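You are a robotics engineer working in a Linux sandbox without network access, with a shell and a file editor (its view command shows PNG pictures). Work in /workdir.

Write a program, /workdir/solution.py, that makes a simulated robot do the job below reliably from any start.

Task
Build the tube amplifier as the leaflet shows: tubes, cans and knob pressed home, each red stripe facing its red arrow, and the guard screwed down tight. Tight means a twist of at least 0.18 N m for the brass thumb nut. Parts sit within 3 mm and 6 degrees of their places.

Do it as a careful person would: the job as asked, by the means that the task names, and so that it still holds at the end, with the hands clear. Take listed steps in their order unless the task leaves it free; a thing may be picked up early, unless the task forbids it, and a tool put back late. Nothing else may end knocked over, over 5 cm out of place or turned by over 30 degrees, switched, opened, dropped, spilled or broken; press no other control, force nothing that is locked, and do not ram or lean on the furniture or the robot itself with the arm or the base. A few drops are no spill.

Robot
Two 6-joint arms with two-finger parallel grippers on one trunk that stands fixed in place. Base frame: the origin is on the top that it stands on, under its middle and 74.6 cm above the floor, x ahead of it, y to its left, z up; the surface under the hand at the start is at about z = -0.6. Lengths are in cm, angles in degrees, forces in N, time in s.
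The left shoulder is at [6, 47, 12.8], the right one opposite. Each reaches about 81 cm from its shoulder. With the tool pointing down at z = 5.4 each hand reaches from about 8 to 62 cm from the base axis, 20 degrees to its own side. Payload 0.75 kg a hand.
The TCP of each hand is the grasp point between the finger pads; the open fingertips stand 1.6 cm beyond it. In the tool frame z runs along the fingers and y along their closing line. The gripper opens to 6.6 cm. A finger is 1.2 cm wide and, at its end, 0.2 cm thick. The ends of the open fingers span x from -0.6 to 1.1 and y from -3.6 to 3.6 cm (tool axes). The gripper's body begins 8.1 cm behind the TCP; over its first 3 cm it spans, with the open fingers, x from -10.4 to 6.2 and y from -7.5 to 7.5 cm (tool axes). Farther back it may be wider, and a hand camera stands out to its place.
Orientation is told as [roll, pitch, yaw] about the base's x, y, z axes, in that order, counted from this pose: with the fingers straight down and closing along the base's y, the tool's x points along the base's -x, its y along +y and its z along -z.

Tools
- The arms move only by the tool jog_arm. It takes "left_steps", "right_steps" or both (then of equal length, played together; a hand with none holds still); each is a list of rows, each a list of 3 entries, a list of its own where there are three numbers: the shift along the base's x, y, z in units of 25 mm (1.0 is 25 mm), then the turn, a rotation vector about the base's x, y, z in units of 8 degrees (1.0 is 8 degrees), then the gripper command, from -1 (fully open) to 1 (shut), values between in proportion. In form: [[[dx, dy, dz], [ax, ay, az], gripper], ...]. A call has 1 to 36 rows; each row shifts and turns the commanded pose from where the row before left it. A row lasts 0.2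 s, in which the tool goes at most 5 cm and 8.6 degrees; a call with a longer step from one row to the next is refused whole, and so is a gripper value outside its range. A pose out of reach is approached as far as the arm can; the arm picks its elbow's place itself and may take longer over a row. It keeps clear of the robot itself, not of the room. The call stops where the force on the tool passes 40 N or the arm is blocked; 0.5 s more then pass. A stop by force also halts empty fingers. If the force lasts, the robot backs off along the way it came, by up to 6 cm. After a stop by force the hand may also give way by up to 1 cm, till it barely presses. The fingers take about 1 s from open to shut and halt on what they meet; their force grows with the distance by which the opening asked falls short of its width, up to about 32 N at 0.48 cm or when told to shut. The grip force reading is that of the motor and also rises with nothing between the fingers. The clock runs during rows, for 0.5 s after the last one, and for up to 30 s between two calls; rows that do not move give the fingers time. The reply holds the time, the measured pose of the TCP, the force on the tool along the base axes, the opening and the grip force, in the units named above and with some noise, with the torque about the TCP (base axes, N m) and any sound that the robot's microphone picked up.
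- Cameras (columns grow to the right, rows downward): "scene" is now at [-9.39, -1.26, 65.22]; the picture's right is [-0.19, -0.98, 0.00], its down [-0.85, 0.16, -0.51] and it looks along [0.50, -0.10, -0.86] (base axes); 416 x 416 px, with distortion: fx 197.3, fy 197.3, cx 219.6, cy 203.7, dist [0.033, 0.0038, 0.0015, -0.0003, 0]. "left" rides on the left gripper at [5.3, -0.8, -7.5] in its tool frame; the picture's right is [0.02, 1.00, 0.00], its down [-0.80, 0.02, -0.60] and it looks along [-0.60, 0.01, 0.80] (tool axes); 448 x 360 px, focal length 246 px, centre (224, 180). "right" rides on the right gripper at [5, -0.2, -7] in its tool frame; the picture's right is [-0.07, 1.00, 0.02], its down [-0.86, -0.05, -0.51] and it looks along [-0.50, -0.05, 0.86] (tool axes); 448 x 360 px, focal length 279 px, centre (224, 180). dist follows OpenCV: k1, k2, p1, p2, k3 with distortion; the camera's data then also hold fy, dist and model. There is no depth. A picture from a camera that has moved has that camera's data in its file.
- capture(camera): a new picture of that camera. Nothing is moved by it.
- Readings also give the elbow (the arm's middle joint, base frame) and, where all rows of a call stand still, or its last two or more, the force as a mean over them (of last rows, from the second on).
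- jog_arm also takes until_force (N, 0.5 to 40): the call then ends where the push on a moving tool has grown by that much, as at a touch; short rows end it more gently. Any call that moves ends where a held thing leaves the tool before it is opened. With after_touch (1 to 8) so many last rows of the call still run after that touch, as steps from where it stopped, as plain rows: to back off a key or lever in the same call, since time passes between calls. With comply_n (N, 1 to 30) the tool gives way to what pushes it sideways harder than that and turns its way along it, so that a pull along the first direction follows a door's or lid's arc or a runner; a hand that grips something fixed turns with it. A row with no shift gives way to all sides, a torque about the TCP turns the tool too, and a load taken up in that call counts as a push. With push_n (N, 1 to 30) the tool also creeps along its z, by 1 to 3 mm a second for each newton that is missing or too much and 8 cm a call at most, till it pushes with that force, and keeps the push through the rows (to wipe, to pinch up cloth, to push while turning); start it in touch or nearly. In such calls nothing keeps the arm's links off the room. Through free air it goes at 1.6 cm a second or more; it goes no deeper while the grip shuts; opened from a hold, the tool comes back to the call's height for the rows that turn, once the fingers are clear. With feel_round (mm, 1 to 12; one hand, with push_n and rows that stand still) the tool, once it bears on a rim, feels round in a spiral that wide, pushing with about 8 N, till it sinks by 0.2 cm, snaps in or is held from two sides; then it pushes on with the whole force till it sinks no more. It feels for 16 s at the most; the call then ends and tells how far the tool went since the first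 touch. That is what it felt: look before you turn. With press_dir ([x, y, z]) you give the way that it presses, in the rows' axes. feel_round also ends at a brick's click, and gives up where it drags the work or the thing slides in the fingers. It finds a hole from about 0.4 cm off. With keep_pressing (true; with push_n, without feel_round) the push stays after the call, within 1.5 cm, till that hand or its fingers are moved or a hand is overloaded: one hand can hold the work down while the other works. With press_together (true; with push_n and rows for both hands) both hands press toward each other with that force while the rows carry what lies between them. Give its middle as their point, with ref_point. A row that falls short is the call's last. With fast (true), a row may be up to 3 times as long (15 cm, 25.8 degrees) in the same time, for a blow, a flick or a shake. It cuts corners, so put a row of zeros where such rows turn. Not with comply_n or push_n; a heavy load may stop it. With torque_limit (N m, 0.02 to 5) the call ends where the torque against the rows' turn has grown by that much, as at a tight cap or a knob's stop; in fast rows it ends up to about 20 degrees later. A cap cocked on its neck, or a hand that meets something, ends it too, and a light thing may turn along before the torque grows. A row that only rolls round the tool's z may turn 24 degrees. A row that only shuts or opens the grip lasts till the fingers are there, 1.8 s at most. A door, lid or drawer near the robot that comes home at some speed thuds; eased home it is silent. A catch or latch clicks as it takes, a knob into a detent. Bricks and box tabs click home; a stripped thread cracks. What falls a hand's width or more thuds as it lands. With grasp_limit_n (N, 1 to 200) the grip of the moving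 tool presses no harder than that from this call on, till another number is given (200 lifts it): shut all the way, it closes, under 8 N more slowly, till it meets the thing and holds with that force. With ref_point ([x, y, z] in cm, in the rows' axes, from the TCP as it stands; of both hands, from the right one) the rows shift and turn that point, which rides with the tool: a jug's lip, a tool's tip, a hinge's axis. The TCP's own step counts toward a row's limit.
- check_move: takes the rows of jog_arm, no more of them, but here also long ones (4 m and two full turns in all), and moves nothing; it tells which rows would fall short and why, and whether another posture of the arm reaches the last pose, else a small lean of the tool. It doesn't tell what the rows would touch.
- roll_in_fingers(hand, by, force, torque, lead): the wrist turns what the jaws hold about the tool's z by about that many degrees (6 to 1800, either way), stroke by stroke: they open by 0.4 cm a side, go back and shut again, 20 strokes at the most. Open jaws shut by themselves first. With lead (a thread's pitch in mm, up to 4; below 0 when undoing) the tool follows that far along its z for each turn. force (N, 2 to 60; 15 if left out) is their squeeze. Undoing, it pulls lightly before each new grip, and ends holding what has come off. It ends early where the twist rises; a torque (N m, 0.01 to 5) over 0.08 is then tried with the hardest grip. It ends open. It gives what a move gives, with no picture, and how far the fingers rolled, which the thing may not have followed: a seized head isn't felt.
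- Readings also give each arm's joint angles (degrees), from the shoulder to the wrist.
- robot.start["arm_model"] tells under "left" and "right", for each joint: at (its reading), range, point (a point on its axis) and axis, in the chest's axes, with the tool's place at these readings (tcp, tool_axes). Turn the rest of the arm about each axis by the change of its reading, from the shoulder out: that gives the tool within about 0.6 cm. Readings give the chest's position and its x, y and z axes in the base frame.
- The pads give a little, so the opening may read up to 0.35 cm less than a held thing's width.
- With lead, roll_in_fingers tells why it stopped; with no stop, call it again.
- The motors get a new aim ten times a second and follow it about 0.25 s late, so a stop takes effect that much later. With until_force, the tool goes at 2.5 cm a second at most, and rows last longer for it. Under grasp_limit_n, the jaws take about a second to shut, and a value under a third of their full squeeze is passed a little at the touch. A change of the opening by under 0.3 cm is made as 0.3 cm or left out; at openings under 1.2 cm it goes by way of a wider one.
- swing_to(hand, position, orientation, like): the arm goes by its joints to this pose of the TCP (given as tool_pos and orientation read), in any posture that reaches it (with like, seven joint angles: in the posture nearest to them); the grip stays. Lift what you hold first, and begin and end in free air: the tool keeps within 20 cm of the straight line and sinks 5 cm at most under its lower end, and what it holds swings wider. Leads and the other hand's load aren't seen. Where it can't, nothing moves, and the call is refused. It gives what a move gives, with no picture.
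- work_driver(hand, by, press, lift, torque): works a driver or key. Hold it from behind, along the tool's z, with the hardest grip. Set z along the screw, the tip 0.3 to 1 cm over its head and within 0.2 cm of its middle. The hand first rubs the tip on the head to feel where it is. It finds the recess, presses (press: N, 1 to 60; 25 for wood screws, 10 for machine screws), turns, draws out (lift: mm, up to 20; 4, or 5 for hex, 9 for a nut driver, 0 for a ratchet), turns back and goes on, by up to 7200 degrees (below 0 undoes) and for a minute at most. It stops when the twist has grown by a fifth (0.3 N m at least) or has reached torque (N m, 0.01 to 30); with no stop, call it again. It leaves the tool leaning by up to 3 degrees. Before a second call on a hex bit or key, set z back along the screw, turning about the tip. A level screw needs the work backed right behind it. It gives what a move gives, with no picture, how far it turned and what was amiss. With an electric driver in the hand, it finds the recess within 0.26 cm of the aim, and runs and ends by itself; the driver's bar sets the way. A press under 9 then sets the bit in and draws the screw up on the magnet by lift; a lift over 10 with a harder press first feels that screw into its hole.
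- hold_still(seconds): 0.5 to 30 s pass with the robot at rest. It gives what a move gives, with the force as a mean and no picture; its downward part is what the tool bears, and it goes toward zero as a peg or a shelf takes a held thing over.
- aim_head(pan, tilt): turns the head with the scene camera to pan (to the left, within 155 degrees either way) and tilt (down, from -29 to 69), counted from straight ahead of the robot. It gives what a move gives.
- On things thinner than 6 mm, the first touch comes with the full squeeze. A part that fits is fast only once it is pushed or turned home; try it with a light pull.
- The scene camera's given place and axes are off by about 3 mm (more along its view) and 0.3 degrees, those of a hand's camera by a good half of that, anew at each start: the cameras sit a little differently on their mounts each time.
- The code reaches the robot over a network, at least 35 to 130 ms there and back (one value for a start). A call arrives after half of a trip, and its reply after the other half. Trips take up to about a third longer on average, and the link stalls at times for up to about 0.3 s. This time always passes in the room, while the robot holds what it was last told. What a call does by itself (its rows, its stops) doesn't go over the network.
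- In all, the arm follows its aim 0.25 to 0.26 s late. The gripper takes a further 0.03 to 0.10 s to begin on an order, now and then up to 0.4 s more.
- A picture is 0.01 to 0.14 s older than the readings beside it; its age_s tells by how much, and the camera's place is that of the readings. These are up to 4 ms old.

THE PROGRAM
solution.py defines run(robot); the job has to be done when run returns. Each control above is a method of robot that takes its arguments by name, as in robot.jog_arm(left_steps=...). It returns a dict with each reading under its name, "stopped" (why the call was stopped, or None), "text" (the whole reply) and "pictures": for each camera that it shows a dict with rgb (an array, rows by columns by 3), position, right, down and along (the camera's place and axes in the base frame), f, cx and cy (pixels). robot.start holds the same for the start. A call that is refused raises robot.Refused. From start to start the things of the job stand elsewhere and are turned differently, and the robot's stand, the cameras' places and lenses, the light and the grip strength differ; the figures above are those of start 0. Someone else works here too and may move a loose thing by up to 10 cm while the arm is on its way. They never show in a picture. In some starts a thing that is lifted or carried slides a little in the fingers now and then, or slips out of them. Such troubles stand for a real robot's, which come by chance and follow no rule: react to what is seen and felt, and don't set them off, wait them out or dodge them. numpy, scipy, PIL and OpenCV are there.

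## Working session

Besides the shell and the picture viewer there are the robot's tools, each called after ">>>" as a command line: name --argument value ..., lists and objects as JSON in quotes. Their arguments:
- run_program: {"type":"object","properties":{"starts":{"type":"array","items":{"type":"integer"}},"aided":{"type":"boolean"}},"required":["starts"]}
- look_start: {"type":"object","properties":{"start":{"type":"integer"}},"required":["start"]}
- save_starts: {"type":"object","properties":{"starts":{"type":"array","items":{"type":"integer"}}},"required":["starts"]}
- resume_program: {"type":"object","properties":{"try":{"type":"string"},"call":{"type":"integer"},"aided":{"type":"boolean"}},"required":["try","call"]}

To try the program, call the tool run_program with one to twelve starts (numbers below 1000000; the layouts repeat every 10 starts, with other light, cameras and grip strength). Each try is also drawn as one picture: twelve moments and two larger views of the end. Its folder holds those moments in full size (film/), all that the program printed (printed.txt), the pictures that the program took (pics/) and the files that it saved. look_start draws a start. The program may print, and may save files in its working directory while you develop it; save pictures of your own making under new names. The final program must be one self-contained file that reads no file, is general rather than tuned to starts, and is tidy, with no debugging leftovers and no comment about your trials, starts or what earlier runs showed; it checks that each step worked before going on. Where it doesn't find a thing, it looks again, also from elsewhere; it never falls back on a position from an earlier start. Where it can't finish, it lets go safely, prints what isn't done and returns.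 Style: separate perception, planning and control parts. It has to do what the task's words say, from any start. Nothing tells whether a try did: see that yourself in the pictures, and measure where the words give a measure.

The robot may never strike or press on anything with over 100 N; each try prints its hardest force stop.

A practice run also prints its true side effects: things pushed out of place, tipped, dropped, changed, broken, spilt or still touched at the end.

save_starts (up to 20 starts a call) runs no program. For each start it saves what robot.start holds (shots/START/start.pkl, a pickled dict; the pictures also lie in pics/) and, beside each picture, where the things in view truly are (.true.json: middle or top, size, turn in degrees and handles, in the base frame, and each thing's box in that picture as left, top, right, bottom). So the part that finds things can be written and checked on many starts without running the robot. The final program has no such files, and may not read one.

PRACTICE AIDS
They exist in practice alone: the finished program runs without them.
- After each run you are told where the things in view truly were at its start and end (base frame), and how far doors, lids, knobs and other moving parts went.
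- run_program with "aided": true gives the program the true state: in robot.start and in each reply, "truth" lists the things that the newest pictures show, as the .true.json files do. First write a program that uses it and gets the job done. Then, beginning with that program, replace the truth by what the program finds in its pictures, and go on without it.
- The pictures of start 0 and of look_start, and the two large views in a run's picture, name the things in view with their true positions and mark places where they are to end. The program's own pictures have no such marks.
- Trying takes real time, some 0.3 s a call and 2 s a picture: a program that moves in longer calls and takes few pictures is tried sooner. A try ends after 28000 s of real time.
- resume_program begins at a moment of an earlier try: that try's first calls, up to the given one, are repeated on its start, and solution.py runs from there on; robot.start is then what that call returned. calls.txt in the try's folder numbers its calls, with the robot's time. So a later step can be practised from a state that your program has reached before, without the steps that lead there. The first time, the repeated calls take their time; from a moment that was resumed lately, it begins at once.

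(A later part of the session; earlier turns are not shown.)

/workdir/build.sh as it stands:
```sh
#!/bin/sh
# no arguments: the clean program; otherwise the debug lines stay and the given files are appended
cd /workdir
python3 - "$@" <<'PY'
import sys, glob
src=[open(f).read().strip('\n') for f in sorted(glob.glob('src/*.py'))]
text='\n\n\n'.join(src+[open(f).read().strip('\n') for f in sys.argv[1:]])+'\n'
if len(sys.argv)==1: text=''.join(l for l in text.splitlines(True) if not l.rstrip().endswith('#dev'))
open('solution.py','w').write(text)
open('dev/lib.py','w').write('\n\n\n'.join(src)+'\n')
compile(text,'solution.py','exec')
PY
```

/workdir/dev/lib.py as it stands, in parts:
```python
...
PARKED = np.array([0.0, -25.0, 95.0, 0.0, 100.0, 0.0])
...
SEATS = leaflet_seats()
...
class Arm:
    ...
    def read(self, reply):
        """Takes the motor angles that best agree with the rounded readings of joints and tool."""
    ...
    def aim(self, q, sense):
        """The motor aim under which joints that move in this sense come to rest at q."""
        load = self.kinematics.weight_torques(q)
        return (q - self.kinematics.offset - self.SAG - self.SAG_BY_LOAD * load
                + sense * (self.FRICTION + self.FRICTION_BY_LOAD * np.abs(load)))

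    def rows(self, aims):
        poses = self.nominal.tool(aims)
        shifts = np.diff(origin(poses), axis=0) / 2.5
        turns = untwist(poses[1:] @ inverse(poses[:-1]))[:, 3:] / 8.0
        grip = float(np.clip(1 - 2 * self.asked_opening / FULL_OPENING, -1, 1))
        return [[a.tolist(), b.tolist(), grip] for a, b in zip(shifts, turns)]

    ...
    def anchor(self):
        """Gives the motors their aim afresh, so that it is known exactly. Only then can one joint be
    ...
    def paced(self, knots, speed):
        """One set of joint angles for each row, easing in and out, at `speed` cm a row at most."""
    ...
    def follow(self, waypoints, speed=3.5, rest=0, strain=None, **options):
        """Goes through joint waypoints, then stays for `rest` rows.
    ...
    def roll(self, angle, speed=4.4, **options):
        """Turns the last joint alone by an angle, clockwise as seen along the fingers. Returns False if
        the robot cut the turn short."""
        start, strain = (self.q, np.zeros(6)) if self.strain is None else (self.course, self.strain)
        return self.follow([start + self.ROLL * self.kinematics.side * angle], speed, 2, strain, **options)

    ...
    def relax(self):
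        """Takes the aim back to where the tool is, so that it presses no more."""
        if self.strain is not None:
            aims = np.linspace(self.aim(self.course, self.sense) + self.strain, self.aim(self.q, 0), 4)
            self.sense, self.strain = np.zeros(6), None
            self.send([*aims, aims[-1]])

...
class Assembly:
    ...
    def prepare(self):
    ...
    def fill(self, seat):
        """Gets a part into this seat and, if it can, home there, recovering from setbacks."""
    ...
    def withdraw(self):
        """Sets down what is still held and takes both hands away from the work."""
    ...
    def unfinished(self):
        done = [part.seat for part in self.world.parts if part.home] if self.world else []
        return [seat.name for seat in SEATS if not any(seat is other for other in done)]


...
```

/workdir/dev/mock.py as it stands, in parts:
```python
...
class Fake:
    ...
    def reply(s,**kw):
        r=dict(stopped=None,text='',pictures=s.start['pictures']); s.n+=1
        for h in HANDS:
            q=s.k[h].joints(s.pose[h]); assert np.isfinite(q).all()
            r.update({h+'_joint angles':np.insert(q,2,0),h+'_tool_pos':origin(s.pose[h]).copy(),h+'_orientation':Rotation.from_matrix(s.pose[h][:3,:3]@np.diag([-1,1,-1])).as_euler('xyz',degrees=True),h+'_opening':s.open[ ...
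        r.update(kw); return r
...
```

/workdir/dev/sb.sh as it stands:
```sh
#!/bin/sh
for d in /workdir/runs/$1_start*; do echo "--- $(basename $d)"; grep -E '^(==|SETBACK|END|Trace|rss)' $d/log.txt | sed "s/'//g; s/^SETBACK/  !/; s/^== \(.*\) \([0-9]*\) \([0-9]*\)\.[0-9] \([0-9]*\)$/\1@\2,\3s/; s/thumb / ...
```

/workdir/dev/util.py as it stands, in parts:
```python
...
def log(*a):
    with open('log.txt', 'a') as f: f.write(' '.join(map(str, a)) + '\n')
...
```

```bash
cd /workdir; cat /tmp/m1.txt /tmp/m2.txt | tr -d "'" | grep -v 'not home' | grep -v '^S\[' | tr -d '\n' | sed 's/cpu [0-9][0-9]/\n/g' | cut -c1-260 | head -8; cat > dev/e11.py <<'E'
@guarded
def run(robot):
    A = Assembly(robot); A.ATTEMPTS = 3; A.prepare(); s = int(os.getcwd().split('start')[1])
    for seat in SEATS[7:] if s // 10 % 2 else SEATS[:7]:
        try: A.fill(seat)
        except Setback as e: log('GIVEUP', e); break
    A.withdraw(); log('END', robot.n, robot.clock, A.unfinished())
E
./build.sh dev/util.py dev/e11.py
```

```text
0: caP3.5H.. caP3.8H.. laP2.4H... laP2.5H... smP2.7H.. smP4.6H.. knP2.5DP0.6.. piP0.7.. piP1.2.. guP0.4.. thP1.0..S[right, 270.0, 0] thP1.8..S[right, 105.0, 6] | 1232 2109 
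1: caP5.1H.H.. caP4.8H.H.. laP4.4H.H... laP4.8H.H... smP5.4H.H.. smP8.2H.H.. knP0.4.. piP1.4.. piP0.9.. guP1.6.. thP4.2DP2.2..S[left, 50.0, 10] thP3.1DP1.1..S[left, 270.0, 0] | 1362 2210 
2: caP5.3H.H.. caP6.2H.. laP5.2H.H... laP3.4H.. smP3.8H.. smP3.2H.. knP0.7.. piP1.8.. piP0.8.. guP1.9.. thP1.1..S[left, 270.0, 0] thP1.5..S[right, 270.0, 1] | 1193 2087 
3: caP4.7H.H.. caP6.9H.. laP4.3H.H... laP5.0H.H.. smP5.4H.H.. smP8.2H.H.. knP0.4.. piP0.8.. piP0.9.. guP0.5.. thP1.0..S[left, 270.0, 0] thP1.2..S[left, 270.0, 0] | 1246 2166 
4: caP5.6H.H.. caP6.6H.H.. laP3.2.. laP5.1H.H... smP5.4H.H.. smP5.6H.H.. knP0.5.. piP1.4.. piP0.8.. guP1.7.. thP3.0DP1.0..S[left, 270.0, 0] thP2.6..S[left, 75.0, 7] | 1312 2178 
8: caP1.4. caP7.4H.. laP4.7H...H.H... laP4.8H.H... smP5.5H.. smP5.6H.H.. knP2.1.. piP0.8.. piP2.7H... guP3.2H.. thP2.2..S[right, 50.0, 12] thP3.0DP1.1..S[left, 270.0, 0] | 1351 2226 
5: caP3.7H.. caP2.8H.. laP3.3H... laP3.8H.. smP3.3H.. smP6.5H.. knP0.5.. piP1.0.. piP0.7.. guP0.4.. thP2.1..S[left, 105.0, 6] thP1.0..S[right, 270.0, 0] | 1215 2052 
6: caP4.9H.H.. caP5.2H.H.. laP4.7H.H... laP6.1H.H... smP5.6H.H.. smP7.2H.H.. knP0.8.. piP0.8.. piP0.9.. guP2.2.. thP1.0..S[left, 270.0, 0] thP1.6..S[left, 270.0, 5] | 1263 2210 
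```

>>> run_program --starts '[30,31,34,38,44,45,47,48]' --aided true

```text
start 30: the program ran to its end; ended at 73 s after 42 calls; force stops 0; side effects: none; picture: runs/024_start30/film.png
truly, at the start (base frame, cm): amplifier chassis middle [41.1, -12.3, 8.8], turned 102.0 degrees; guard pillar middle [47.3, -33.2, 5.5], turned -23.0 degrees; guard pillar middle [49.8, -38.2, 5.5], turned 105.0 degrees; tube guard middle [28.2, -37.3, 2.0], turned 92.0 degrees; large vacuum tube middle [45.4, 13.1, 1.9], turned 160.0 degrees; large vacuum tube middle [41.4, 25.6, 1.9], turned -1.0 degrees; small vacuum tube middle [23.5, 0.7, 1.4], turned -48.0 degrees; small vacuum tube middle [18.9, 14.1, 0.4], turned 175.0 degrees; capacitor can middle [48.6, 7.9, 1.6], turned 26.0 degrees; capacitor can middle [24.8, -8.6, 1.6], turned 79.0 degrees; brass thumb nut middle [24.0, -43.5, 1.2], turned -147.0 degrees; brass thumb nut middle [20.5, -14.8, 0.2], turned -1.0 degrees; volume knob middle [15.7, 18.8, 0.3], turned 43.0 degrees; amplifier project board middle [38.1, -10.8, 0.9], turned -88.0 degrees; amplifier leaflet middle [66.6, 5.3, 12.3], turned -90.0 degrees
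truly, at the end (base frame, cm): amplifier chassis middle [41.1, -12.3, 8.8], turned 102.0 degrees; guard pillar middle [47.3, -33.2, 5.5], turned -23.0 degrees; guard pillar middle [49.8, -38.2, 5.5], turned 105.0 degrees; tube guard middle [28.2, -37.3, 2.0], turned 92.0 degrees; large vacuum tube middle [45.4, 13.1, 1.9], turned 160.0 degrees; large vacuum tube middle [41.4, 25.6, 1.9], turned -1.0 degrees; small vacuum tube middle [23.5, 0.7, 1.4], turned -48.0 degrees; small vacuum tube middle [18.9, 14.1, 0.4], turned 175.0 degrees; capacitor can middle [48.6, 7.9, 1.6], turned 26.0 degrees; capacitor can middle [24.8, -8.6, 1.6], turned 79.0 degrees; brass thumb nut middle [24.0, -43.5, 1.2], turned -147.0 degrees; brass thumb nut middle [20.5, -14.8, 0.2], turned -1.0 degrees; volume knob middle [15.7, 18.8, 0.3], turned 43.0 degrees; amplifier project board middle [38.1, -10.8, 0.9], turned -88.0 degrees; amplifier leaflet middle [66.6, 5.3, 12.3], turned -90.0 degrees; duster middle [33.9, -66.9, 0.9], its own corners [[28.1, -65.1, 0.6], [29.0, -73.2, -0.5], [41.8, -60.1, -0.5], [36.3, -53.1, -0.3]], 32% lying open

start 31: the program ran to its end; ended at 1404 s after 851 calls; force stops 0; side effects: none; picture: runs/024_start31/film.png
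truly, at the start (base frame, cm): amplifier chassis middle [37.2, 10.9, 9.0], turned 156.0 degrees; guard pillar middle [41.0, -14.2, 5.7], turned 109.0 degrees; guard pillar middle [45.6, -18.6, 5.7], turned -167.0 degrees; tube guard middle [23.6, -18.2, 2.2], turned 90.0 degrees; large vacuum tube middle [42.3, 25.3, 2.1], turned 79.0 degrees; large vacuum tube middle [40.3, 43.5, 2.1], turned -29.0 degrees; small vacuum tube middle [14.5, 30.4, 0.6], turned 51.0 degrees; small vacuum tube middle [23.8, 23.6, 1.6], turned -83.0 degrees; capacitor can middle [38.5, 36.8, 1.8], turned -142.0 degrees; capacitor can middle [15.6, 25.8, 0.7], turned 139.0 degrees; brass thumb nut middle [14.9, -22.4, 0.3], turned -30.0 degrees; brass thumb nut middle [31.4, -19.8, 1.3], turned -70.0 degrees; volume knob middle [13.3, 10.2, 0.4], turned 10.0 degrees; duster middle [28.4, -47.8, 1.0], its own corners [[22.7, -45.7, 0.7], [23.2, -53.9, -0.4], [36.5, -41.2, -0.4], [31.3, -34.0, -0.2]], 32% lying open; amplifier project board middle [34.6, 8.2, 1.0], turned -90.0 degrees; amplifier leaflet middle [63.8, 24.4, 13.5], turned -91.0 degrees
truly, at the end (base frame, cm): amplifier chassis middle [37.2, 10.9, 9.0], turned 155.0 degrees; guard pillar middle [27.7, 15.8, 10.7], turned -2.0 degrees; guard pillar middle [47.1, 6.8, 10.7], turned 173.0 degrees; tube guard middle [37.4, 11.3, 16.1], turned 156.0 degrees; large vacuum tube middle [42.3, 25.2, 2.1], turned 79.0 degrees; large vacuum tube middle [40.3, 43.5, 2.1], turned -29.0 degrees; small vacuum tube middle [14.5, 30.4, 0.6], turned 51.0 degrees; small vacuum tube middle [23.8, 23.6, 1.6], turned -83.0 degrees; capacitor can middle [38.5, 36.8, 1.8], turned -142.0 degrees; capacitor can middle [15.6, 25.8, 0.7],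 turned 139.0 degrees; brass thumb nut middle [27.6, 15.8, 17.2], turned 142.0 degrees; brass thumb nut middle [47.2, 6.9, 17.7], turned 132.0 degrees; volume knob middle [13.3, 10.2, 0.4], turned 10.0 degrees; duster middle [28.4, -47.8, 1.0], its own corners [[22.7, -45.7, 0.7], [23.2, -53.9, -0.4], [36.5, -41.2, -0.4], [31.3, -34.0, -0.2]], 32% lying open; purple band t-shirt middle [29.4, 67.7, 3.9], its own corners (two of the hem, then the upper outer ends) [[16.4, 67.8, 0.0], [30.2, 70.2, -0.3], [19.2, 55.5, -0.4], [21.5, 74.1, -0.4]], the middle of its top edge [42.3, 64.8, 0.0], 13% lying open

start 34: the program ran to its end; ended at 3671 s after 2119 calls; force stops 2, the hardest at 41 N; side effects: none; picture: runs/024_start34/film.png
truly, at the start (base frame, cm): amplifier chassis middle [40.2, 12.2, 8.4], turned -85.0 degrees; guard pillar middle [45.1, -14.6, 5.2], turned -15.0 degrees; guard pillar middle [43.5, -21.6, 5.2], turned -178.0 degrees; tube guard middle [26.5, -17.4, 1.8], turned 87.0 degrees; large vacuum tube middle [43.9, 31.0, 1.7], turned 31.0 degrees; large vacuum tube middle [41.0, 47.1, 1.6], turned 131.0 degrees; small vacuum tube middle [17.2, 19.8, 0.3], turned -140.0 degrees; small vacuum tube middle [15.2, 28.8, 0.3], turned -14.0 degrees; capacitor can middle [46.4, 35.9, 1.5], turned -68.0 degrees; capacitor can middle [18.1, 15.4, 0.5], turned -1.0 degrees; brass thumb nut middle [38.2, -28.1, 1.0], turned -40.0 degrees; brass thumb nut middle [32.1, -20.4, 1.0], turned 139.0 degrees; volume knob middle [24.0, 10.1, 1.1], turned 81.0 degrees; amplifier project board middle [36.9, 7.7, 0.7], turned -90.0 degrees; amplifier leaflet middle [66.2, 25.9, 13.0], turned -90.0 degrees; purple band t-shirt middle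 [31.6, 67.2, 3.7], its own corners (two of the hem, then the upper outer ends) [[18.5, 67.3, -0.3], [32.4, 69.7, -0.5], [21.4, 55.0, -0.6], [23.7, 73.6, -0.6]], the middle of its top edge [44.5, 64.4, -0.2], 13% lying open
truly, at the end (base frame, cm): amplifier chassis middle [38.9, 10.7, 8.4], turned -85.0 degrees; guard pillar middle [37.6, 21.0, 10.0], turned -62.0 degrees; guard pillar middle [39.2, 0.4, 10.0], turned -173.0 degrees; tube guard middle [38.4, 10.6, 15.2], turned 95.0 degrees; large vacuum tube middle [43.9, 31.1, 1.7], turned 31.0 degrees; large vacuum tube middle [41.2, 48.4, 1.4], turned 148.0 degrees; small vacuum tube middle [17.2, 19.8, 0.3], turned -140.0 degrees; small vacuum tube middle [15.2, 28.8, 0.3], turned -14.0 degrees; capacitor can middle [46.4, 36.0, 1.5], turned -68.0 degrees; capacitor can middle [18.1, 15.4, 0.5], turned -1.0 degrees; brass thumb nut middle [37.6, 20.9, 16.2], turned -154.0 degrees; brass thumb nut middle [39.2, 0.3, 16.2], turned -150.0 degrees; volume knob middle [24.0, 10.2, 1.1], turned 81.0 degrees; duster middle [30.9, -48.2, 0.8], its own corners [[25.1, -46.2, 0.5], [25.8, -54.4, -0.6], [39.0, -41.7, -0.6], [33.7, -34.5, -0.5]], 32% lying open; purple band t-shirt middle [31.6, 67.2, 3.7], its own corners (two of the hem, then the upper outer ends) [[18.5, 67.3, -0.3], [32.4, 69.7, -0.5], [21.4, 55.0, -0.6], [23.7, 73.6, -0.6]], the middle of its top edge [44.5, 64.4, -0.2], 13% lying open

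start 38: the program ran to its end; ended at 20 s after 14 calls; force stops 0; side effects: none; picture: runs/024_start38/film.png
truly, at the start (base frame, cm): amplifier chassis middle [42.5, 6.3, 8.8], turned 104.0 degrees; guard pillar middle [48.2, -17.3, 5.6], turned -92.0 degrees; guard pillar middle [46.4, -23.6, 5.6], turned 92.0 degrees; tube guard middle [28.3, -23.7, 2.2], turned 93.0 degrees; large vacuum tube middle [40.4, 28.4, 2.1], turned 159.0 degrees; large vacuum tube middle [42.6, 36.8, 2.1], turned 171.0 degrees; small vacuum tube middle [23.8, 16.1, 1.6], turned -112.0 degrees; small vacuum tube middle [19.1, 20.6, 1.1], turned -32.0 degrees; capacitor can middle [34.7, 22.7, 3.8], turned -25.0 degrees; capacitor can middle [17.2, 34.5, 0.8], turned -110.0 degrees; brass thumb nut middle [39.9, -18.0, 1.3], turned 167.0 degrees; brass thumb nut middle [33.2, -33.5, 1.3], turned 33.0 degrees; volume knob middle [15.4, 25.6, 0.5], turned -108.0 degrees; duster middle [34.3, -53.7, 1.1], its own corners [[28.4, -51.9, 0.8], [29.4, -60.0, -0.3], [42.0, -46.8, -0.3], [36.4, -39.8, -0.2]], 32% lying open; purple band t-shirt middle [29.6, 61.7, 4.0], its own corners (two of the hem, then the upper outer ends) [[16.6, 61.1, 0.0], [30.3, 64.2, -0.2], [19.9, 49.0, -0.3], [21.4, 67.7, -0.3]], the middle of its top edge [42.6, 59.4, 0.1], 13% lying open; amplifier leaflet middle [66.6, 17.4, 12.7], turned -89.0 degrees
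truly, at the end (base frame, cm): amplifier chassis middle [42.5, 6.3, 8.8], turned 104.0 degrees; guard pillar middle [48.2, -17.3, 5.6], turned -92.0 degrees; guard pillar middle [46.4, -23.6, 5.6], turned 92.0 degrees; tube guard middle [28.3, -23.7, 2.2], turned 93.0 degrees; large vacuum tube middle [40.4, 28.4, 2.1], turned 159.0 degrees; large vacuum tube middle [42.6, 36.8, 2.1], turned 171.0 degrees; small vacuum tube middle [23.8, 16.1, 1.6], turned -112.0 degrees; small vacuum tube middle [19.1, 20.6, 1.1], turned -32.0 degrees; capacitor can middle [34.7, 22.7, 3.8], turned -25.0 degrees; capacitor can middle [17.2, 34.5, 0.8], turned -110.0 degrees; brass thumb nut middle [39.9, -18.0, 1.3], turned 167.0 degrees; brass thumb nut middle [33.2, -33.5, 1.3], turned 33.0 degrees; volume knob middle [15.4, 25.6, 0.5], turned -108.0 degrees; amplifier project board middle [37.7, 2.5, 1.1], turned -87.0 degrees; amplifier leaflet middle [66.6, 17.4, 12.7], turned -89.0 degrees; duster middle [34.3, -53.7, 1.1], its own corners [[28.4, -51.9, 0.8], [29.4, -60.0, -0.3], [42.0, -46.8, -0.3], [36.4, -39.8, -0.2]], 32% lying open

start 44: the program ran to its end; ended at 68 s after 40 calls; force stops 0; side effects: none; picture: runs/024_start44/film.png
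truly, at the start (base frame, cm): amplifier chassis middle [40.2, 12.2, 8.4], turned -85.0 degrees; guard pillar middle [45.1, -14.6, 5.2], turned -15.0 degrees; guard pillar middle [43.5, -21.6, 5.2], turned -178.0 degrees; tube guard middle [26.5, -17.4, 1.8], turned 87.0 degrees; large vacuum tube middle [43.9, 31.0, 1.7], turned 31.0 degrees; large vacuum tube middle [41.0, 47.1, 1.6], turned 131.0 degrees; small vacuum tube middle [17.2, 19.8, 0.3], turned -140.0 degrees; small vacuum tube middle [15.2, 28.8, 0.3], turned -14.0 degrees; capacitor can middle [46.4, 35.9, 1.5], turned -68.0 degrees; capacitor can middle [18.1, 15.4, 0.5], turned -1.0 degrees; brass thumb nut middle [38.2, -28.1, 1.0], turned -40.0 degrees; brass thumb nut middle [32.1, -20.4, 1.0], turned 139.0 degrees; volume knob middle [24.0, 10.1, 1.1], turned 81.0 degrees; amplifier project board middle [36.9, 7.7, 0.7], turned -90.0 degrees; amplifier leaflet middle [66.2, 25.9, 13.0], turned -90.0 degrees
truly, at the end (base frame, cm): amplifier chassis middle [40.2, 12.2, 8.4], turned -85.0 degrees; guard pillar middle [45.1, -14.6, 5.2], turned -15.0 degrees; guard pillar middle [43.5, -21.6, 5.2], turned -178.0 degrees; tube guard middle [26.5, -17.4, 1.8], turned 87.0 degrees; large vacuum tube middle [43.9, 31.0, 1.7], turned 31.0 degrees; large vacuum tube middle [41.0, 47.1, 1.6], turned 131.0 degrees; small vacuum tube middle [17.2, 19.8, 0.3], turned -140.0 degrees; small vacuum tube middle [15.2, 28.8, 0.3], turned -14.0 degrees; capacitor can middle [46.4, 35.9, 1.5], turned -68.0 degrees; capacitor can middle [18.1, 15.4, 0.5], turned -1.0 degrees; brass thumb nut middle [38.2, -28.1, 1.0], turned -40.0 degrees; brass thumb nut middle [32.1, -20.4, 1.0], turned 139.0 degrees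; volume knob middle [24.0, 10.1, 1.1], turned 81.0 degrees; amplifier project board middle [36.9, 7.7, 0.7], turned -90.0 degrees; purple band t-shirt middle [31.6, 67.2, 3.7], its own corners (two of the hem, then the upper outer ends) [[18.5, 67.3, -0.3], [32.4, 69.7, -0.5], [21.4, 55.0, -0.6], [23.7, 73.6, -0.6]], the middle of its top edge [44.5, 64.4, -0.2], 13% lying open; amplifier leaflet middle [66.2, 25.9, 13.0], turned -90.0 degrees

start 45: the program ran to its end; ended at 100 s after 59 calls; force stops 0; side effects: none; picture: runs/024_start45/film.png
truly, at the start (base frame, cm): amplifier chassis middle [40.9, -8.7, 8.7], turned -86.0 degrees; guard pillar middle [46.6, -27.9, 5.4], turned -93.0 degrees; guard pillar middle [45.2, -37.8, 5.4], turned -92.0 degrees; tube guard middle [26.3, -33.8, 1.9], turned 90.0 degrees; large vacuum tube middle [43.8, 29.1, 1.8], turned -81.0 degrees; large vacuum tube middle [48.2, 13.3, 1.8], turned 85.0 degrees; small vacuum tube middle [19.0, 6.4, 0.8], turned -86.0 degrees; small vacuum tube middle [17.0, -9.4, 0.3], turned -76.0 degrees; capacitor can middle [42.9, 21.8, 1.5], turned 48.0 degrees; capacitor can middle [24.9, -9.3, 1.5], turned -101.0 degrees; brass thumb nut middle [17.9, -15.0, 0.1], turned -152.0 degrees; brass thumb nut middle [35.1, -40.6, 1.1], turned 2.0 degrees; volume knob middle [18.3, 3.2, 0.2], turned -13.0 degrees; amplifier project board middle [37.5, -7.7, 0.8], turned -90.0 degrees; amplifier leaflet middle [66.5, 11.6, 13.3], turned -89.0 degrees; duster middle [31.1, -63.7, 0.8], its own corners [[25.4, -61.6, 0.5], [25.9, -69.7, -0.7], [39.2, -57.1, -0.7], [34.0, -49.9, -0.5]], 32% lying open
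truly, at the end (base frame, cm): amplifier chassis middle [40.9, -8.7, 8.7], turned -86.0 degrees; guard pillar middle [46.6, -27.9, 5.4], turned -93.0 degrees; guard pillar middle [45.2, -37.8, 5.4], turned -92.0 degrees; tube guard middle [26.3, -33.8, 1.9], turned 90.0 degrees; large vacuum tube middle [43.8, 29.1, 1.8], turned -81.0 degrees; large vacuum tube middle [48.2, 13.3, 1.8], turned 85.0 degrees; small vacuum tube middle [19.0, 6.4, 0.8], turned -86.0 degrees; small vacuum tube middle [17.0, -9.4, 0.3], turned -76.0 degrees; capacitor can middle [42.9, 21.8, 1.5], turned 48.0 degrees; capacitor can middle [24.9, -9.3, 1.5], turned -101.0 degrees; brass thumb nut middle [17.9, -15.0, 0.1], turned -152.0 degrees; brass thumb nut middle [35.1, -40.6, 1.1], turned 2.0 degrees; volume knob middle [18.3, 3.2, 0.2], turned -13.0 degrees; amplifier leaflet middle [66.5, 11.6, 13.3], turned -89.0 degrees; amplifier project board middle [37.5, -7.7, 0.8], turned -90.0 degrees; duster middle [31.1, -63.7, 0.8], its own corners [[25.4, -61.6, 0.5], [25.9, -69.7, -0.7], [39.2, -57.1, -0.7], [34.0, -49.9, -0.5]], 32% lying open

start 47: the program ran to its end; ended at 1627 s after 935 calls; force stops 0; side effects: none; picture: runs/024_start47/film.png
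truly, at the start (base frame, cm): amplifier chassis middle [39.6, 7.5, 8.4], turned -88.0 degrees; guard pillar middle [46.5, -17.7, 5.3], turned -43.0 degrees; guard pillar middle [44.4, -21.4, 5.3], turned 165.0 degrees; tube guard middle [27.7, -18.6, 2.0], turned 91.0 degrees; large vacuum tube middle [44.7, 42.8, 1.8], turned -6.0 degrees; large vacuum tube middle [36.8, 31.6, 5.0], turned 45.0 degrees; small vacuum tube middle [12.0, 24.5, 0.5], turned 2.0 degrees; small vacuum tube middle [21.3, 5.5, 1.0], turned -142.0 degrees; capacitor can middle [44.2, 32.2, 1.6], turned -136.0 degrees; capacitor can middle [18.9, 9.8, 0.7], turned -129.0 degrees; brass thumb nut middle [18.4, -23.3, 0.3], turned 5.0 degrees; brass thumb nut middle [20.6, -5.0, 0.3], turned -40.0 degrees; volume knob middle [22.5, 41.9, 0.9], turned -41.0 degrees; duster middle [31.5, -50.3, 1.0], its own corners [[25.8, -48.2, 0.7], [26.3, -56.4, -0.4], [39.7, -43.8, -0.4], [34.5, -36.6, -0.2]], 32% lying open; amplifier project board middle [38.3, 5.6, 0.9], turned -91.0 degrees; amplifier leaflet middle [68.2, 25.0, 12.7], turned -91.0 degrees
truly, at the end (base frame, cm): amplifier chassis middle [39.6, 7.5, 8.4], turned -89.0 degrees; guard pillar middle [46.6, -17.7, 5.3], turned -43.0 degrees; guard pillar middle [44.4, -21.4, 5.3], turned 165.0 degrees; tube guard middle [27.7, -18.6, 2.0], turned 91.0 degrees; large vacuum tube middle [39.1, 10.1, 9.3], turned -89.0 degrees; large vacuum tube middle [39.2, 4.8, 9.3], turned -89.0 degrees; small vacuum tube middle [39.3, 0.7, 8.1], turned -99.0 degrees; small vacuum tube middle [39.0, 14.1, 8.1], turned 13.0 degrees; capacitor can middle [44.6, -0.3, 7.9], turned 80.0 degrees; capacitor can middle [44.2, 15.5, 7.9], turned -78.0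 degrees; brass thumb nut middle [18.4, -23.3, 0.3], turned 5.0 degrees; brass thumb nut middle [20.6, -5.0, 0.3], turned -40.0 degrees; volume knob middle [34.0, 7.3, 6.2], turned 176.0 degrees; duster middle [31.5, -50.3, 1.0], its own corners [[25.8, -48.2, 0.7], [26.3, -56.4, -0.4], [39.7, -43.8, -0.4], [34.5, -36.6, -0.2]], 32% lying open; purple band t-shirt middle [33.9, 65.1, 3.9], its own corners (two of the hem, then the upper outer ends) [[20.8, 65.3, 0.0], [34.7, 67.6, -0.3], [23.4, 53.0, -0.4], [26.0, 71.7, -0.4]], the middle of its top edge [46.7, 62.1, 0.0], 13% lying open

start 48: the program ran to its end; ended at 78 s after 41 calls; force stops 0; side effects: none; picture: runs/024_start48/film.png
truly, at the start (base frame, cm): amplifier chassis middle [42.5, 6.3, 8.8], turned 104.0 degrees; guard pillar middle [48.2, -17.3, 5.6], turned -92.0 degrees; guard pillar middle [46.4, -23.6, 5.6], turned 92.0 degrees; tube guard middle [28.3, -23.7, 2.2], turned 93.0 degrees; large vacuum tube middle [40.4, 28.4, 2.1], turned 159.0 degrees; large vacuum tube middle [42.6, 36.8, 2.1], turned 171.0 degrees; small vacuum tube middle [23.8, 16.1, 1.6], turned -112.0 degrees; small vacuum tube middle [19.1, 20.6, 1.1], turned -32.0 degrees; capacitor can middle [34.7, 22.7, 3.8], turned -25.0 degrees; capacitor can middle [17.2, 34.5, 0.8], turned -110.0 degrees; brass thumb nut middle [39.9, -18.0, 1.3], turned 167.0 degrees; brass thumb nut middle [33.2, -33.5, 1.3], turned 33.0 degrees; volume knob middle [15.4, 25.6, 0.5], turned -108.0 degrees; duster middle [34.3, -53.7, 1.1], its own corners [[28.4, -51.9, 0.8], [29.4, -60.0, -0.3], [42.0, -46.8, -0.3], [36.4, -39.8, -0.2]], 32% lying open; amplifier project board middle [37.7, 2.5, 1.1], turned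 -87.0 degrees; amplifier leaflet middle [66.6, 17.4, 12.7], turned -89.0 degrees
truly, at the end (base frame, cm): amplifier chassis middle [42.5, 6.3, 8.8], turned 104.0 degrees; guard pillar middle [48.2, -17.3, 5.6], turned -92.0 degrees; guard pillar middle [46.4, -23.6, 5.6], turned 92.0 degrees; tube guard middle [28.3, -23.7, 2.2], turned 93.0 degrees; large vacuum tube middle [40.4, 28.4, 2.1], turned 159.0 degrees; large vacuum tube middle [42.6, 36.8, 2.1], turned 171.0 degrees; small vacuum tube middle [23.8, 16.1, 1.6], turned -112.0 degrees; small vacuum tube middle [19.1, 20.6, 1.1], turned -32.0 degrees; capacitor can middle [34.7, 22.7, 3.8], turned -25.0 degrees; capacitor can middle [17.2, 34.5, 0.8], turned -110.0 degrees; brass thumb nut middle [39.9, -18.0, 1.3], turned 167.0 degrees; brass thumb nut middle [33.2, -33.5, 1.3], turned 33.0 degrees; volume knob middle [15.4, 25.6, 0.5], turned -108.0 degrees; amplifier project board middle [37.7, 2.5, 1.1], turned -87.0 degrees; purple band t-shirt middle [29.6, 61.7, 4.0], its own corners (two of the hem, then the upper outer ends) [[16.6, 61.1, 0.0], [30.3, 64.2, -0.2], [19.9, 49.0, -0.3], [21.4, 67.7, -0.3]], the middle of its top edge [42.6, 59.4, 0.1], 13% lying open; amplifier leaflet middle [66.6, 17.4, 12.7], turned -89.0 degrees
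```

```bash
cd /workdir; for s in 30 38 44 45 48; do echo "-- $s"; grep -E '^   #|Setback|Error' runs/024_start$s/log.txt | grep -v raise | cut -c1-200 | tail -3; tail -4 runs/024_start$s/calls.txt | tr '\n' ';'; done; dev/sb.sh 024 260 | grep -v Trace | grep -A9 -E 'start(31|34|47)' | grep -v 'start[34][0458]$'
```

```text
-- 30
<run_path>.Setback: the left arm found no free way
39 69.6 s check_move;40 72.8 s jog_arm;41 73.0 s check_move;42 73.2 s check_move;-- 38
<run_path>.Setback: the left arm found no free way
11 16.6 s check_move;12 19.6 s jog_arm;13 19.6 s check_move;14 19.7 s check_move;-- 44
<run_path>.Setback: the right arm found no free way
37 67.0 s jog_arm;38 67.1 s capture;39 67.4 s check_move;40 67.5 s check_move;-- 45
<run_path>.Setback: the left arm found no free way
56 94.7 s check_move;57 100.1 s jog_arm;58 100.2 s check_move;59 100.2 s check_move;-- 48
<run_path>.Setback: the right arm found no free way
38 76.9 s jog_arm;39 78.1 s jog_arm;40 78.1 s check_move;41 78.2 s check_move;--- 024_start31
pillar V1@117,178s | pillar V4@192,334s | guard@474,706s | nut V1@537,810s | 
  ! 626 64 the left arm found no free way [secure, screw_down, reach, travel]
  ! 632 64 the left arm found no free way [secure, screw_down, reach, travel]
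  ! 638 64 the left arm found no free way [secure, screw_down, reach, travel]
nut V4@638,955s | END 851 1403.8 [can C1, can C2, large V2, large tube V3, small tube V1, small tube V4, knob, nut V1] | rss 357 cpu 78 | 
pillar V1@122,200s | pillar V4@205,372s | guard@290,504s | nut V1@359,608s | 
  ! 741 54 the nut V1 is not home [secure]
nut V4@872,1554s | 
  ! 1764 119 the nut V4 is not home [secure]
  ! 2077 135 the nut V4 is not home [secure]
  ! 2117 137 the left arm was held up on its way [secure, screw_down, reach, travel]
END 2119 3670.5 [can C1, can C2, large V2, large tube V3, small tube V1, small tube V4, knob, nut V4] | rss 361 cpu 89 | 
--
--- 024_start47
can C1@104,171s | can C2@193,358s | large V2@328,569s | large V3@467,805s | small V1@692,1231s | small V4@787,1383s | knob@874,1526s | END 935 1627.1 [pillar V1, pillar by V4, guard, nut by V1, thumb nut by V4] | rss 404 cpu 135 | 
```

```bash
cd /workdir; grep -h "fall short" runs/0*/printed.txt runs/0*/log.txt | cut -c1-260 | sort | uniq | head -4; grep -h '^cal' runs/024_*/log.txt | sed 's/  */ /g'; d=runs/024_start34; awk '/^== thumb/{p=1} p' $d/log.txt | grep -E '  turn|^==|SETBACK|  screw|  tw|released|anchor|skipped|  nut|misfit|#' | sed 's/  */ /g; s/0\././g; s/\[ /[/g' | cut -c1-130 | sed -n '1,14p;40,50p'
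```

```text
   # 124 check_move 295.8 left hand would fall short: row 6, 7, 8 (row 6: the arm would meet the other arm; short by 2.1 cm and 5.0 degrees; no clear posture reaches the last pose from here)
   # 125 check_move 295.8 left hand would fall short: row 7, 8 (row 7: the arm would meet the other arm; short by 6.2 cm and 2.0 degrees; no clear posture reaches the last pose from here)
   # 126 check_move 295.8 left hand would fall short: row 7, 8 (row 7: the arm would meet the other arm; short by 11.9 cm and 27.0 degrees; no clear posture reaches the last pose from here; it doe
   # 127 check_move 295.8 left hand would fall short: row 7, 8 (row 7: the arm would meet the other arm; short by 8.2 cm and 19.0 degrees; no clear posture reaches the last pose from here)
cal [ 0.1 -0.5 0.2 0.6 -0.2 0.1 -0.1 -3. ] [-0.1 0.3 0.3 -0.3 -0.1 -1.6 0.9 -0.2] 0.53 C[37.2, 10.9] 156.0 W[37.2 10.7 5.5] 155.4
cal [ 0.3 -0.6 0.8 0.7 -0.1 -1.8 -0.7 1.9] [-0.4 0.3 0.4 -0.2 -0.3 -2.2 0.8 0.5] 0.48 C[40.2, 12.2] -85.0 W[40.4 12.1 4.9] -84.8
cal [ 0.4 0.4 0.8 -0.6 0.3 -2.8 0.6 -3.2] [ 0. 0.3 -0.3 -0.2 0.1 1.7 0.4 0.6] 0.33 C[39.6, 7.5] -88.0 W[39.3 7.8 5. ] -88.4
cal [ 0.4 0.4 0.8 -0.6 0.4 -2.8 0.6 -3.2] [ 0.1 0.3 -0.3 -0.2 0.1 1.7 0.3 0.6] 0.36 C[39.6, 7.5] -88.0 W[39.3 7.8 5. ] -88.4
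== thumb nut by V1 359 608.8 28
 released T[. . .5] t0 y53
 screw left 27.0 0 [36. 11. 87. 1. 83. 137.]
 anchor [.89 .63 -2.3 -.22 2.67 -.68] [.01 -.01 .11 .04 -.09 .05]
 nut [.1 -. -.07] .55 38 [.1 -. .43]
 nut [-.09 .04 -.04] .37 38 [.02 .04 .38]
 turn .13 [-.04 .04 .04] [-.02 .09 .04] [-.04 .08 .08] [-.1 -. .1 . -.1] T[. . .5] t0 y143
 nut [-.12 .01 -.03] .38 34 [-.01 .01 .4 ]
 turn .05 [-.04 -.04 . ] [.03 .07 . ] [-.03 .01 .05] [-.1 .1 . . . ] T[-.1 . .4] t0 y-127
 nut [-.13 .02 -.02] .37 30 [-.03 .01 .4 ]
 turn .13 [-.01 -.05 -. ] [.04 .05 -. ] [-.02 -.02 .05] [-. .1 -. -.2 .1] T[. . .3] t0 y-36
 nut [-.01 -. -. ] .31 35 [.09 -.01 .42]
 turn -.02 [-.02 -.04 -.09] [-.05 .01 -.08] [-.03 .05 -.04] [-.1 -. .1 .3 -.1] T[. . .2] t0 y53
 nut [-.02 .01 -.01] .26 38 [.08 . .42]
 tw [.27 .26 .26 .02 .07 .09 .13 .15 .19 .2 .07]
 turn .04 [-.05 .03 -. ] [-.06 -.02 -. ] [.4 .25 -.06] [.1 . -.2 1.2 -.2] T[-.1 . -.1] t0 y-66
 nut [.03 .05 -.01] .37 38 [-.12 -.06 .4 ]
 # 687 jog_arm 1258.1 stopped in row 3 (left hand): the torque grew by the amount asked; the commanded pose is now the measured on
 tw [.33 .27 .26 .23 .07 .05 .1 .14 .14 .18 .18]
 turn .12 [-.03 .02 -.14] [-.09 -.02 -.09] [.28 .2 -.15] [.2 -. -.1 .9 -.2] T[-.1 -.1 -.1] t0 y-67
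 nut [-.14 .01 -.02] .32 38 [-.29 -.1 .38]
 # 712 jog_arm 1296.8 stopped in row 3 (left hand): the torque grew by the amount asked; the commanded pose is now the measured on
 tw [.27 .27 .16 .05 .06 .11 .15 .17 .21 .12 .03]
 turn .06 [-.04 .01 .11] [.04 -.01 .09] [.48 .32 .05] [.3 -. -.1 1. -.2] T[-.1 -.1 -.1] t0 y-67
 nut [.01 .07 -.01] .47 32 [-.14 -.04 .39]
```

```bash
cd /workdir; grep -h anchor runs/024_start3[14]/log.txt | sed 's/  */ /g' | cut -c1-60; cat dev/sh.py | head -5 | cut -c1-200; python3 dev/sh.py 024_start34 34,35,38,44,66,70 3
```

```text
 anchor [-0.03 -1.39 1.15 -0.36 -2.04 1.72] [-0.07 0.02 0.05
 anchor [ 0.89 0.63 -2.3 -0.22 2.67 -0.68] [ 0.01 -0.01 0.11
 anchor [ 0.07 -0.59 2.07 -0.49 -2.34 0.29] [0. 0. 0. 0. 0. 
 anchor [ 0.28 -2.95 2.75 -0.81 -3.49 -0.56] [-0. -0.01 -0. 
 anchor [ 0.35 1.78 -1.54 -1.11 1.01 2.03] [0. 0. 0. 0. 0. 0
import sys,glob,cv2,numpy as np
run=glob.glob(f'/workdir/runs/{sys.argv[1]}')[0]; F=sorted(glob.glob(run+'/shown/*.jpg'))
sel=eval('np.r_['+sys.argv[2]+']') if len(sys.argv)>2 else range(len(F)); cols=int(sys.argv[3]) if len(sys.argv)>3 else 4
w=min(1500//cols,896); ims=[cv2.resize(cv2.imread(F[k]),(w,w*360//448),interpolation=cv2.INTER_AREA) for k in sel if k<len(F)]
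ims+=[ims[0]*0]*(-len(ims)%cols); cv2.imwrite('/tmp/m.png',np.vstack([np.hstack(ims[k:k+cols]) for k in range(0,len(ims),cols)])); print(len(F))
137
```

View /tmp/m.png

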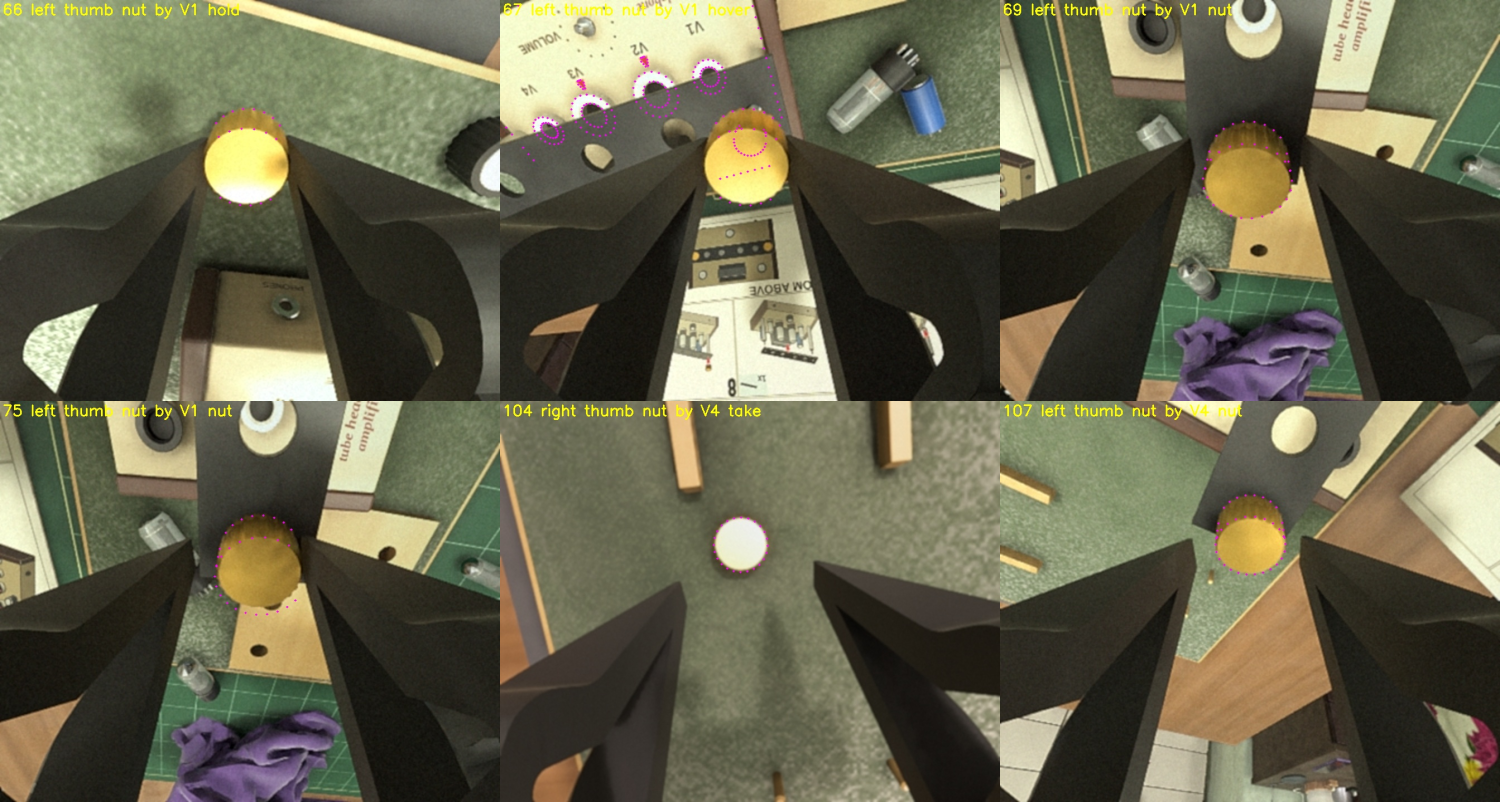

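```bash
cd /workdir; cat > dev/nl.sh <<'E'
#!/bin/sh
awk "/^== thumb nut by $2/{p=1} p" /workdir/runs/$1/log.txt | grep -E "${3:-  turn|^==|SETBACK|  screw|  tw|released|skipped|misfit}" | sed 's/  */ /g; s/\([^0-9]\)0\./\1./g; s/\[ /[/g; s/ \]/]/g; s/-\. /0 /g; s/^ turn//' | cut -c1-130
E
chmod +x dev/nl.sh; dev/nl.sh 024_start34 V4 | sed -n '2,9p;24,40p'; echo; dev/nl.sh 024_start31 V4 | sed -n '2,30p'
```

```text
 released T[.1 -.1 .5] t0 y76
 screw left 80.0 8 [52. 43. 34. 1. 95. 37.]
 .05 [.06 -.01 .13] [-.06 .16 .11] [.22 -.19 .23] [.2 .3 -.4 .7 .3] T[.1 . .5] t0 y-5
 .08 [.01 .04 .06] [.02 .2 -.05] [.32 -.2 -.1] [.2 .3 -.7 .8 .5] T[0 -.1 .5] t0 y-85
 .04 [-.02 .04 .02] [-.02 .1 .02] [.25 -.07 -.29] [.2 -.1 -.3 .3 .6] T[0 . .7] t0 y-170
 .03 [-.01 -.01 -.01] [-.06 .11 .14] [.23 -.14 .3] [.1 -.1 .4 .6 -.1] T[0 -.1 .4] t0 y111
 .05 [.06 -.02 -.01] [-.04 .16 -.02] [.19 -.08 .07] [.1 .7 -1.2 .5 1.] T[0 -.1 .4] t0 y34
 .1 [.01 -.07 -.08] [-.07 .13 -.05] [.24 -.22 .05] [.3 .3 -.4 .5 .4] T[0 -.1 .4] t0 y-54
 .08 [.11 .17 -.11] [.11 .17 -.11] [.24 .09 -.27] [.1 -.8 1.2 . -.7] T[-.1 -.1 .2] t0 y-131
 .05 [-.04 .03 -.06] [-.1 .12 -.04] [.22 -.22 .04] [.3 .3 -.4 .5 .4] T[-.1 . .1] t0 y155
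 .1 [-.02 .07 -.44] [-.05 .13 -.38] [.2 -.13 -.46] [.2 -.5 .9 .4 -.6] T[-.1 . .1] t0 y72
 .02 [.02 .01 .04] [-.09 .16 .04] [.13 -.26 -.54] [.3 -.2 -.7 .6 .3] T[0 . -.] t0 y-12
 .12 [.04 -.05 .07] [-.09 .14 .08] [.25 -.32 .21] [.3 -.5 1.2 .7 -.9] T[-.1 . -.] t0 y-85
 .02 [-.02 .01 -.23] [-.1 .13 -.22] [.26 -.29 -.18] [.3 -.2 .4 .7 -.2] T[-.1 . -.] t0 y-174
 .14 [.13 -.01 .31] [.09 .17 .4] [.25 -.08 .44] [.1 .2 -.3 .6 .1] T[-.1 . -.] t0 y102
 .09 [-.03 .03 .12] [-.06 .17 .11] [.26 -.23 .21] [.3 -.1 .3 .6 -.2] T[-.1 . -.1] t0 y23
 tw [.14 .17 .2 .19 .15 .18 .14 .14 .12 .08 -.04]
 -.0 [.08 .05 .15] [.02 .12 -.07] [.16 -.3 -1.27] [. -.9 -.7 1.1 .2] T[0 . -.1] t0 y-51
 tw [.17 .32 0 .04 .03 . .04 .05 .03 .02 .02]
 .01 [-.04 -.04 -.02] [-.09 .14 -.1] [.08 -.33 -.98] [-.1 -.7 -.3 1.7 -.1] T[0 . -.1] t0 y-56
 tw [.25 .27 .15 .14 .14 .15 .15 .1 .12 -.01 .01]
 -.0 [-.01 .02 -.15] [.02 .12 -.21] [-.01 -.25 -1.2] [.2 -2.1 2.2 .1 -2.2] T[-.1 -.1 -.1] t0 y-57
 tw [.18 .14 .1 .15 .12 .04 .07 .06 .11 .2 .26]
 .22 [-.02 0 -.05] [-.1 .16 -.03] [-.08 0 -.63] [-.1 -.5 -.1 .7 -.1] T[-.1 -.1 -.1] t0 y-57
 tw [.17 .05 .12 .15 .11 .09 .05 .02 .02 .16 .19]

 released T[0 0 .5] t0 y-121
 screw left 270.0 0 [55. 5. 93. . 83. 132.]
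 .02 [-.02 -.01 .14] [. -.04 .1] [-.08 -.02 .16] [-.2 -.3 .6 .3 -.5] T[0 .1 .5] t0 y-31
 -.05 [.03 .02 -.05] [.03 -.02 -.07] [-.05 -.09 .01] [-.2 .1 . .1 -.] T[0 0 .4] t0 y59
 .01 [0 -.01 .03] [.04 0 .04] [-.04 -.09 .11] [-.1 .1 . -.2 -.] T[0 0 .3] t0 y149
 -.02 [-.03 0 .11] [-.04 0 -.03] [-.07 -.01 .02] [. -.1 .3 -.1 -.3] T[0 0 .2] t0 y-121
 .06 [-.02 .03 .12] [.01 .01 .1] [-.02 -.08 .16] [0 .3 -.2 -.2 .2] T[0 0 .1] t0 y-32
 .14 [-.04 -.01 -.03] [-.04 -.02 -.03] [-.05 -.01 .01] [.1 -.1 .3 -.1 -.3] T[0 0 .1] t0 y59
 -.05 [.02 -.02 .01] [-.03 . -.] [-.04 -.04 .06] [-.2 . .1 .2 -.2] T[0 0 -.] t0 y149
 tw [.35 .4 .43]
 .44 [-.02 .05 .03] [-.03 -.02 .02] [-.05 -.02 .05] [. -.1 .2 -.1 -.2] T[0 0 -.] t0 y-12
 tw [.11 .08 .1 .17 .29 .37 .42]
 .38 [-.01 .05 -.11] [-.01 -.03 -.12] [-.17 -.04 -.13] [. -.3 .4 -.4 -.3] T[0 0 -.] t0 y-13
 screwed T[0 0 -.] t0 y-13
 misfit [.04 .09 1.01] T[0 0 -.] t0 y-13
```

```bash
cd /workdir; cat > dev/e14.py <<'E'
@guarded
def run(robot):
    A = Assembly(robot); arm = A.rig.arms['left']
    for a in A.rig.arms.values(): a.follow([PARKED], rest=3)
    arm.anchor(); rng = np.random.default_rng(1)
    def st(t): log(t, 'q', arm.q.round(2), 'cmd-aim', (arm.command - arm.aim(arm.q, arm.sense)).round(2), np.round(arm.reply['left_force']))
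    for k in range(8):
        q = PARKED + rng.uniform(-1, 1, 6) * [30, 15, 25, 70, 18, 150]
        path = arm.paced(np.array([arm.q, q]), 3.5); path = path[np.linspace(0, len(path) - 1, min(len(path), 30)).round().astype(int)]
        t = robot.check_move(left_steps=arm.rows(np.array([arm.command, *arm.aim(path, 0)])))['text']
        if 'short' in t: log(t[:250])
        arm.follow([q], rest=3); st('travel')
    far = np.array([10, 30, 36, 1, 100, 0.])
    arm.follow([far], rest=3); st('far'); arm.anchor(); st('anchored')
    for k in range(2):
        arm.roll(40, speed=2.2, torque_limit=0.02); st('rolled')
        arm.read(robot.hold_still(seconds=1)); st('held')
        if k: arm.relax(); st('relaxed')
        else: arm.strain = None
        arm.follow([far - [0, 4, 4, 4, 4, 4]], 1, rest=3); st('up')
        arm.follow([far], 1, rest=3); st('down'); arm.anchor()
    for q in ([10, 10, 70, 0, 119, 0], [10, 10, 70, 0, 123, 0], [10, 10, 70, 0, 12, 0], [10, 30, 19, 0, 90, 0], [10, 10, 70, 0, 90, 171]):
        path = np.linspace(arm.q, q, 12)[1:]
        log(q, robot.check_move(left_steps=arm.rows(np.array([arm.command, *arm.aim(path, 0)])))['text'][:200].replace('\n', '|'))
E
./build.sh dev/util.py dev/e14.py
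```

```text
(no output)
```

>>> run_program --starts '[34]' --aided true

```text
start 34: the program ran to its end; ended at 88 s after 37 calls; force stops 0; side effects: none; picture: runs/025_start34/film.png
truly, at the start (base frame, cm): amplifier chassis middle [40.2, 12.2, 8.4], turned -85.0 degrees; guard pillar middle [45.1, -14.6, 5.2], turned -15.0 degrees; guard pillar middle [43.5, -21.6, 5.2], turned -178.0 degrees; tube guard middle [26.5, -17.4, 1.8], turned 87.0 degrees; large vacuum tube middle [43.9, 31.0, 1.7], turned 31.0 degrees; large vacuum tube middle [41.0, 47.1, 1.6], turned 131.0 degrees; small vacuum tube middle [17.2, 19.8, 0.3], turned -140.0 degrees; small vacuum tube middle [15.2, 28.8, 0.3], turned -14.0 degrees; capacitor can middle [46.4, 35.9, 1.5], turned -68.0 degrees; capacitor can middle [18.1, 15.4, 0.5], turned -1.0 degrees; brass thumb nut middle [38.2, -28.1, 1.0], turned -40.0 degrees; brass thumb nut middle [32.1, -20.4, 1.0], turned 139.0 degrees; volume knob middle [24.0, 10.1, 1.1], turned 81.0 degrees; amplifier project board middle [36.9, 7.7, 0.7], turned -90.0 degrees; amplifier leaflet middle [66.2, 25.9, 13.0], turned -90.0 degrees; purple band t-shirt middle [31.6, 67.2, 3.7], its own corners (two of the hem, then the upper outer ends) [[18.5, 67.3, -0.3], [32.4, 69.7, -0.5], [21.4, 55.0, -0.6], [23.7, 73.6, -0.6]], the middle of its top edge [44.5, 64.4, -0.2], 13% lying open
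truly, at the end (base frame, cm): amplifier chassis middle [40.2, 12.2, 8.4], turned -85.0 degrees; guard pillar middle [45.1, -14.6, 5.2], turned -15.0 degrees; guard pillar middle [43.5, -21.6, 5.2], turned -178.0 degrees; tube guard middle [26.5, -17.4, 1.8], turned 87.0 degrees; large vacuum tube middle [43.9, 31.0, 1.7], turned 31.0 degrees; large vacuum tube middle [41.0, 47.1, 1.6], turned 131.0 degrees; small vacuum tube middle [17.2, 19.8, 0.3], turned -140.0 degrees; small vacuum tube middle [15.2, 28.8, 0.3], turned -14.0 degrees; capacitor can middle [46.4, 35.9, 1.5], turned -68.0 degrees; capacitor can middle [18.1, 15.4, 0.5], turned -1.0 degrees; brass thumb nut middle [38.2, -28.1, 1.0], turned -40.0 degrees; brass thumb nut middle [32.1, -20.4, 1.0], turned 139.0 degrees; volume knob middle [24.0, 10.1, 1.1], turned 81.0 degrees; amplifier leaflet middle [66.2, 25.9, 13.0], turned -90.0 degrees; duster middle [30.9, -48.2, 0.8], its own corners [[25.1, -46.2, 0.5], [25.8, -54.4, -0.6], [39.0, -41.7, -0.6], [33.7, -34.5, -0.5]], 32% lying open; amplifier project board middle [36.9, 7.7, 0.7], turned -90.0 degrees
```

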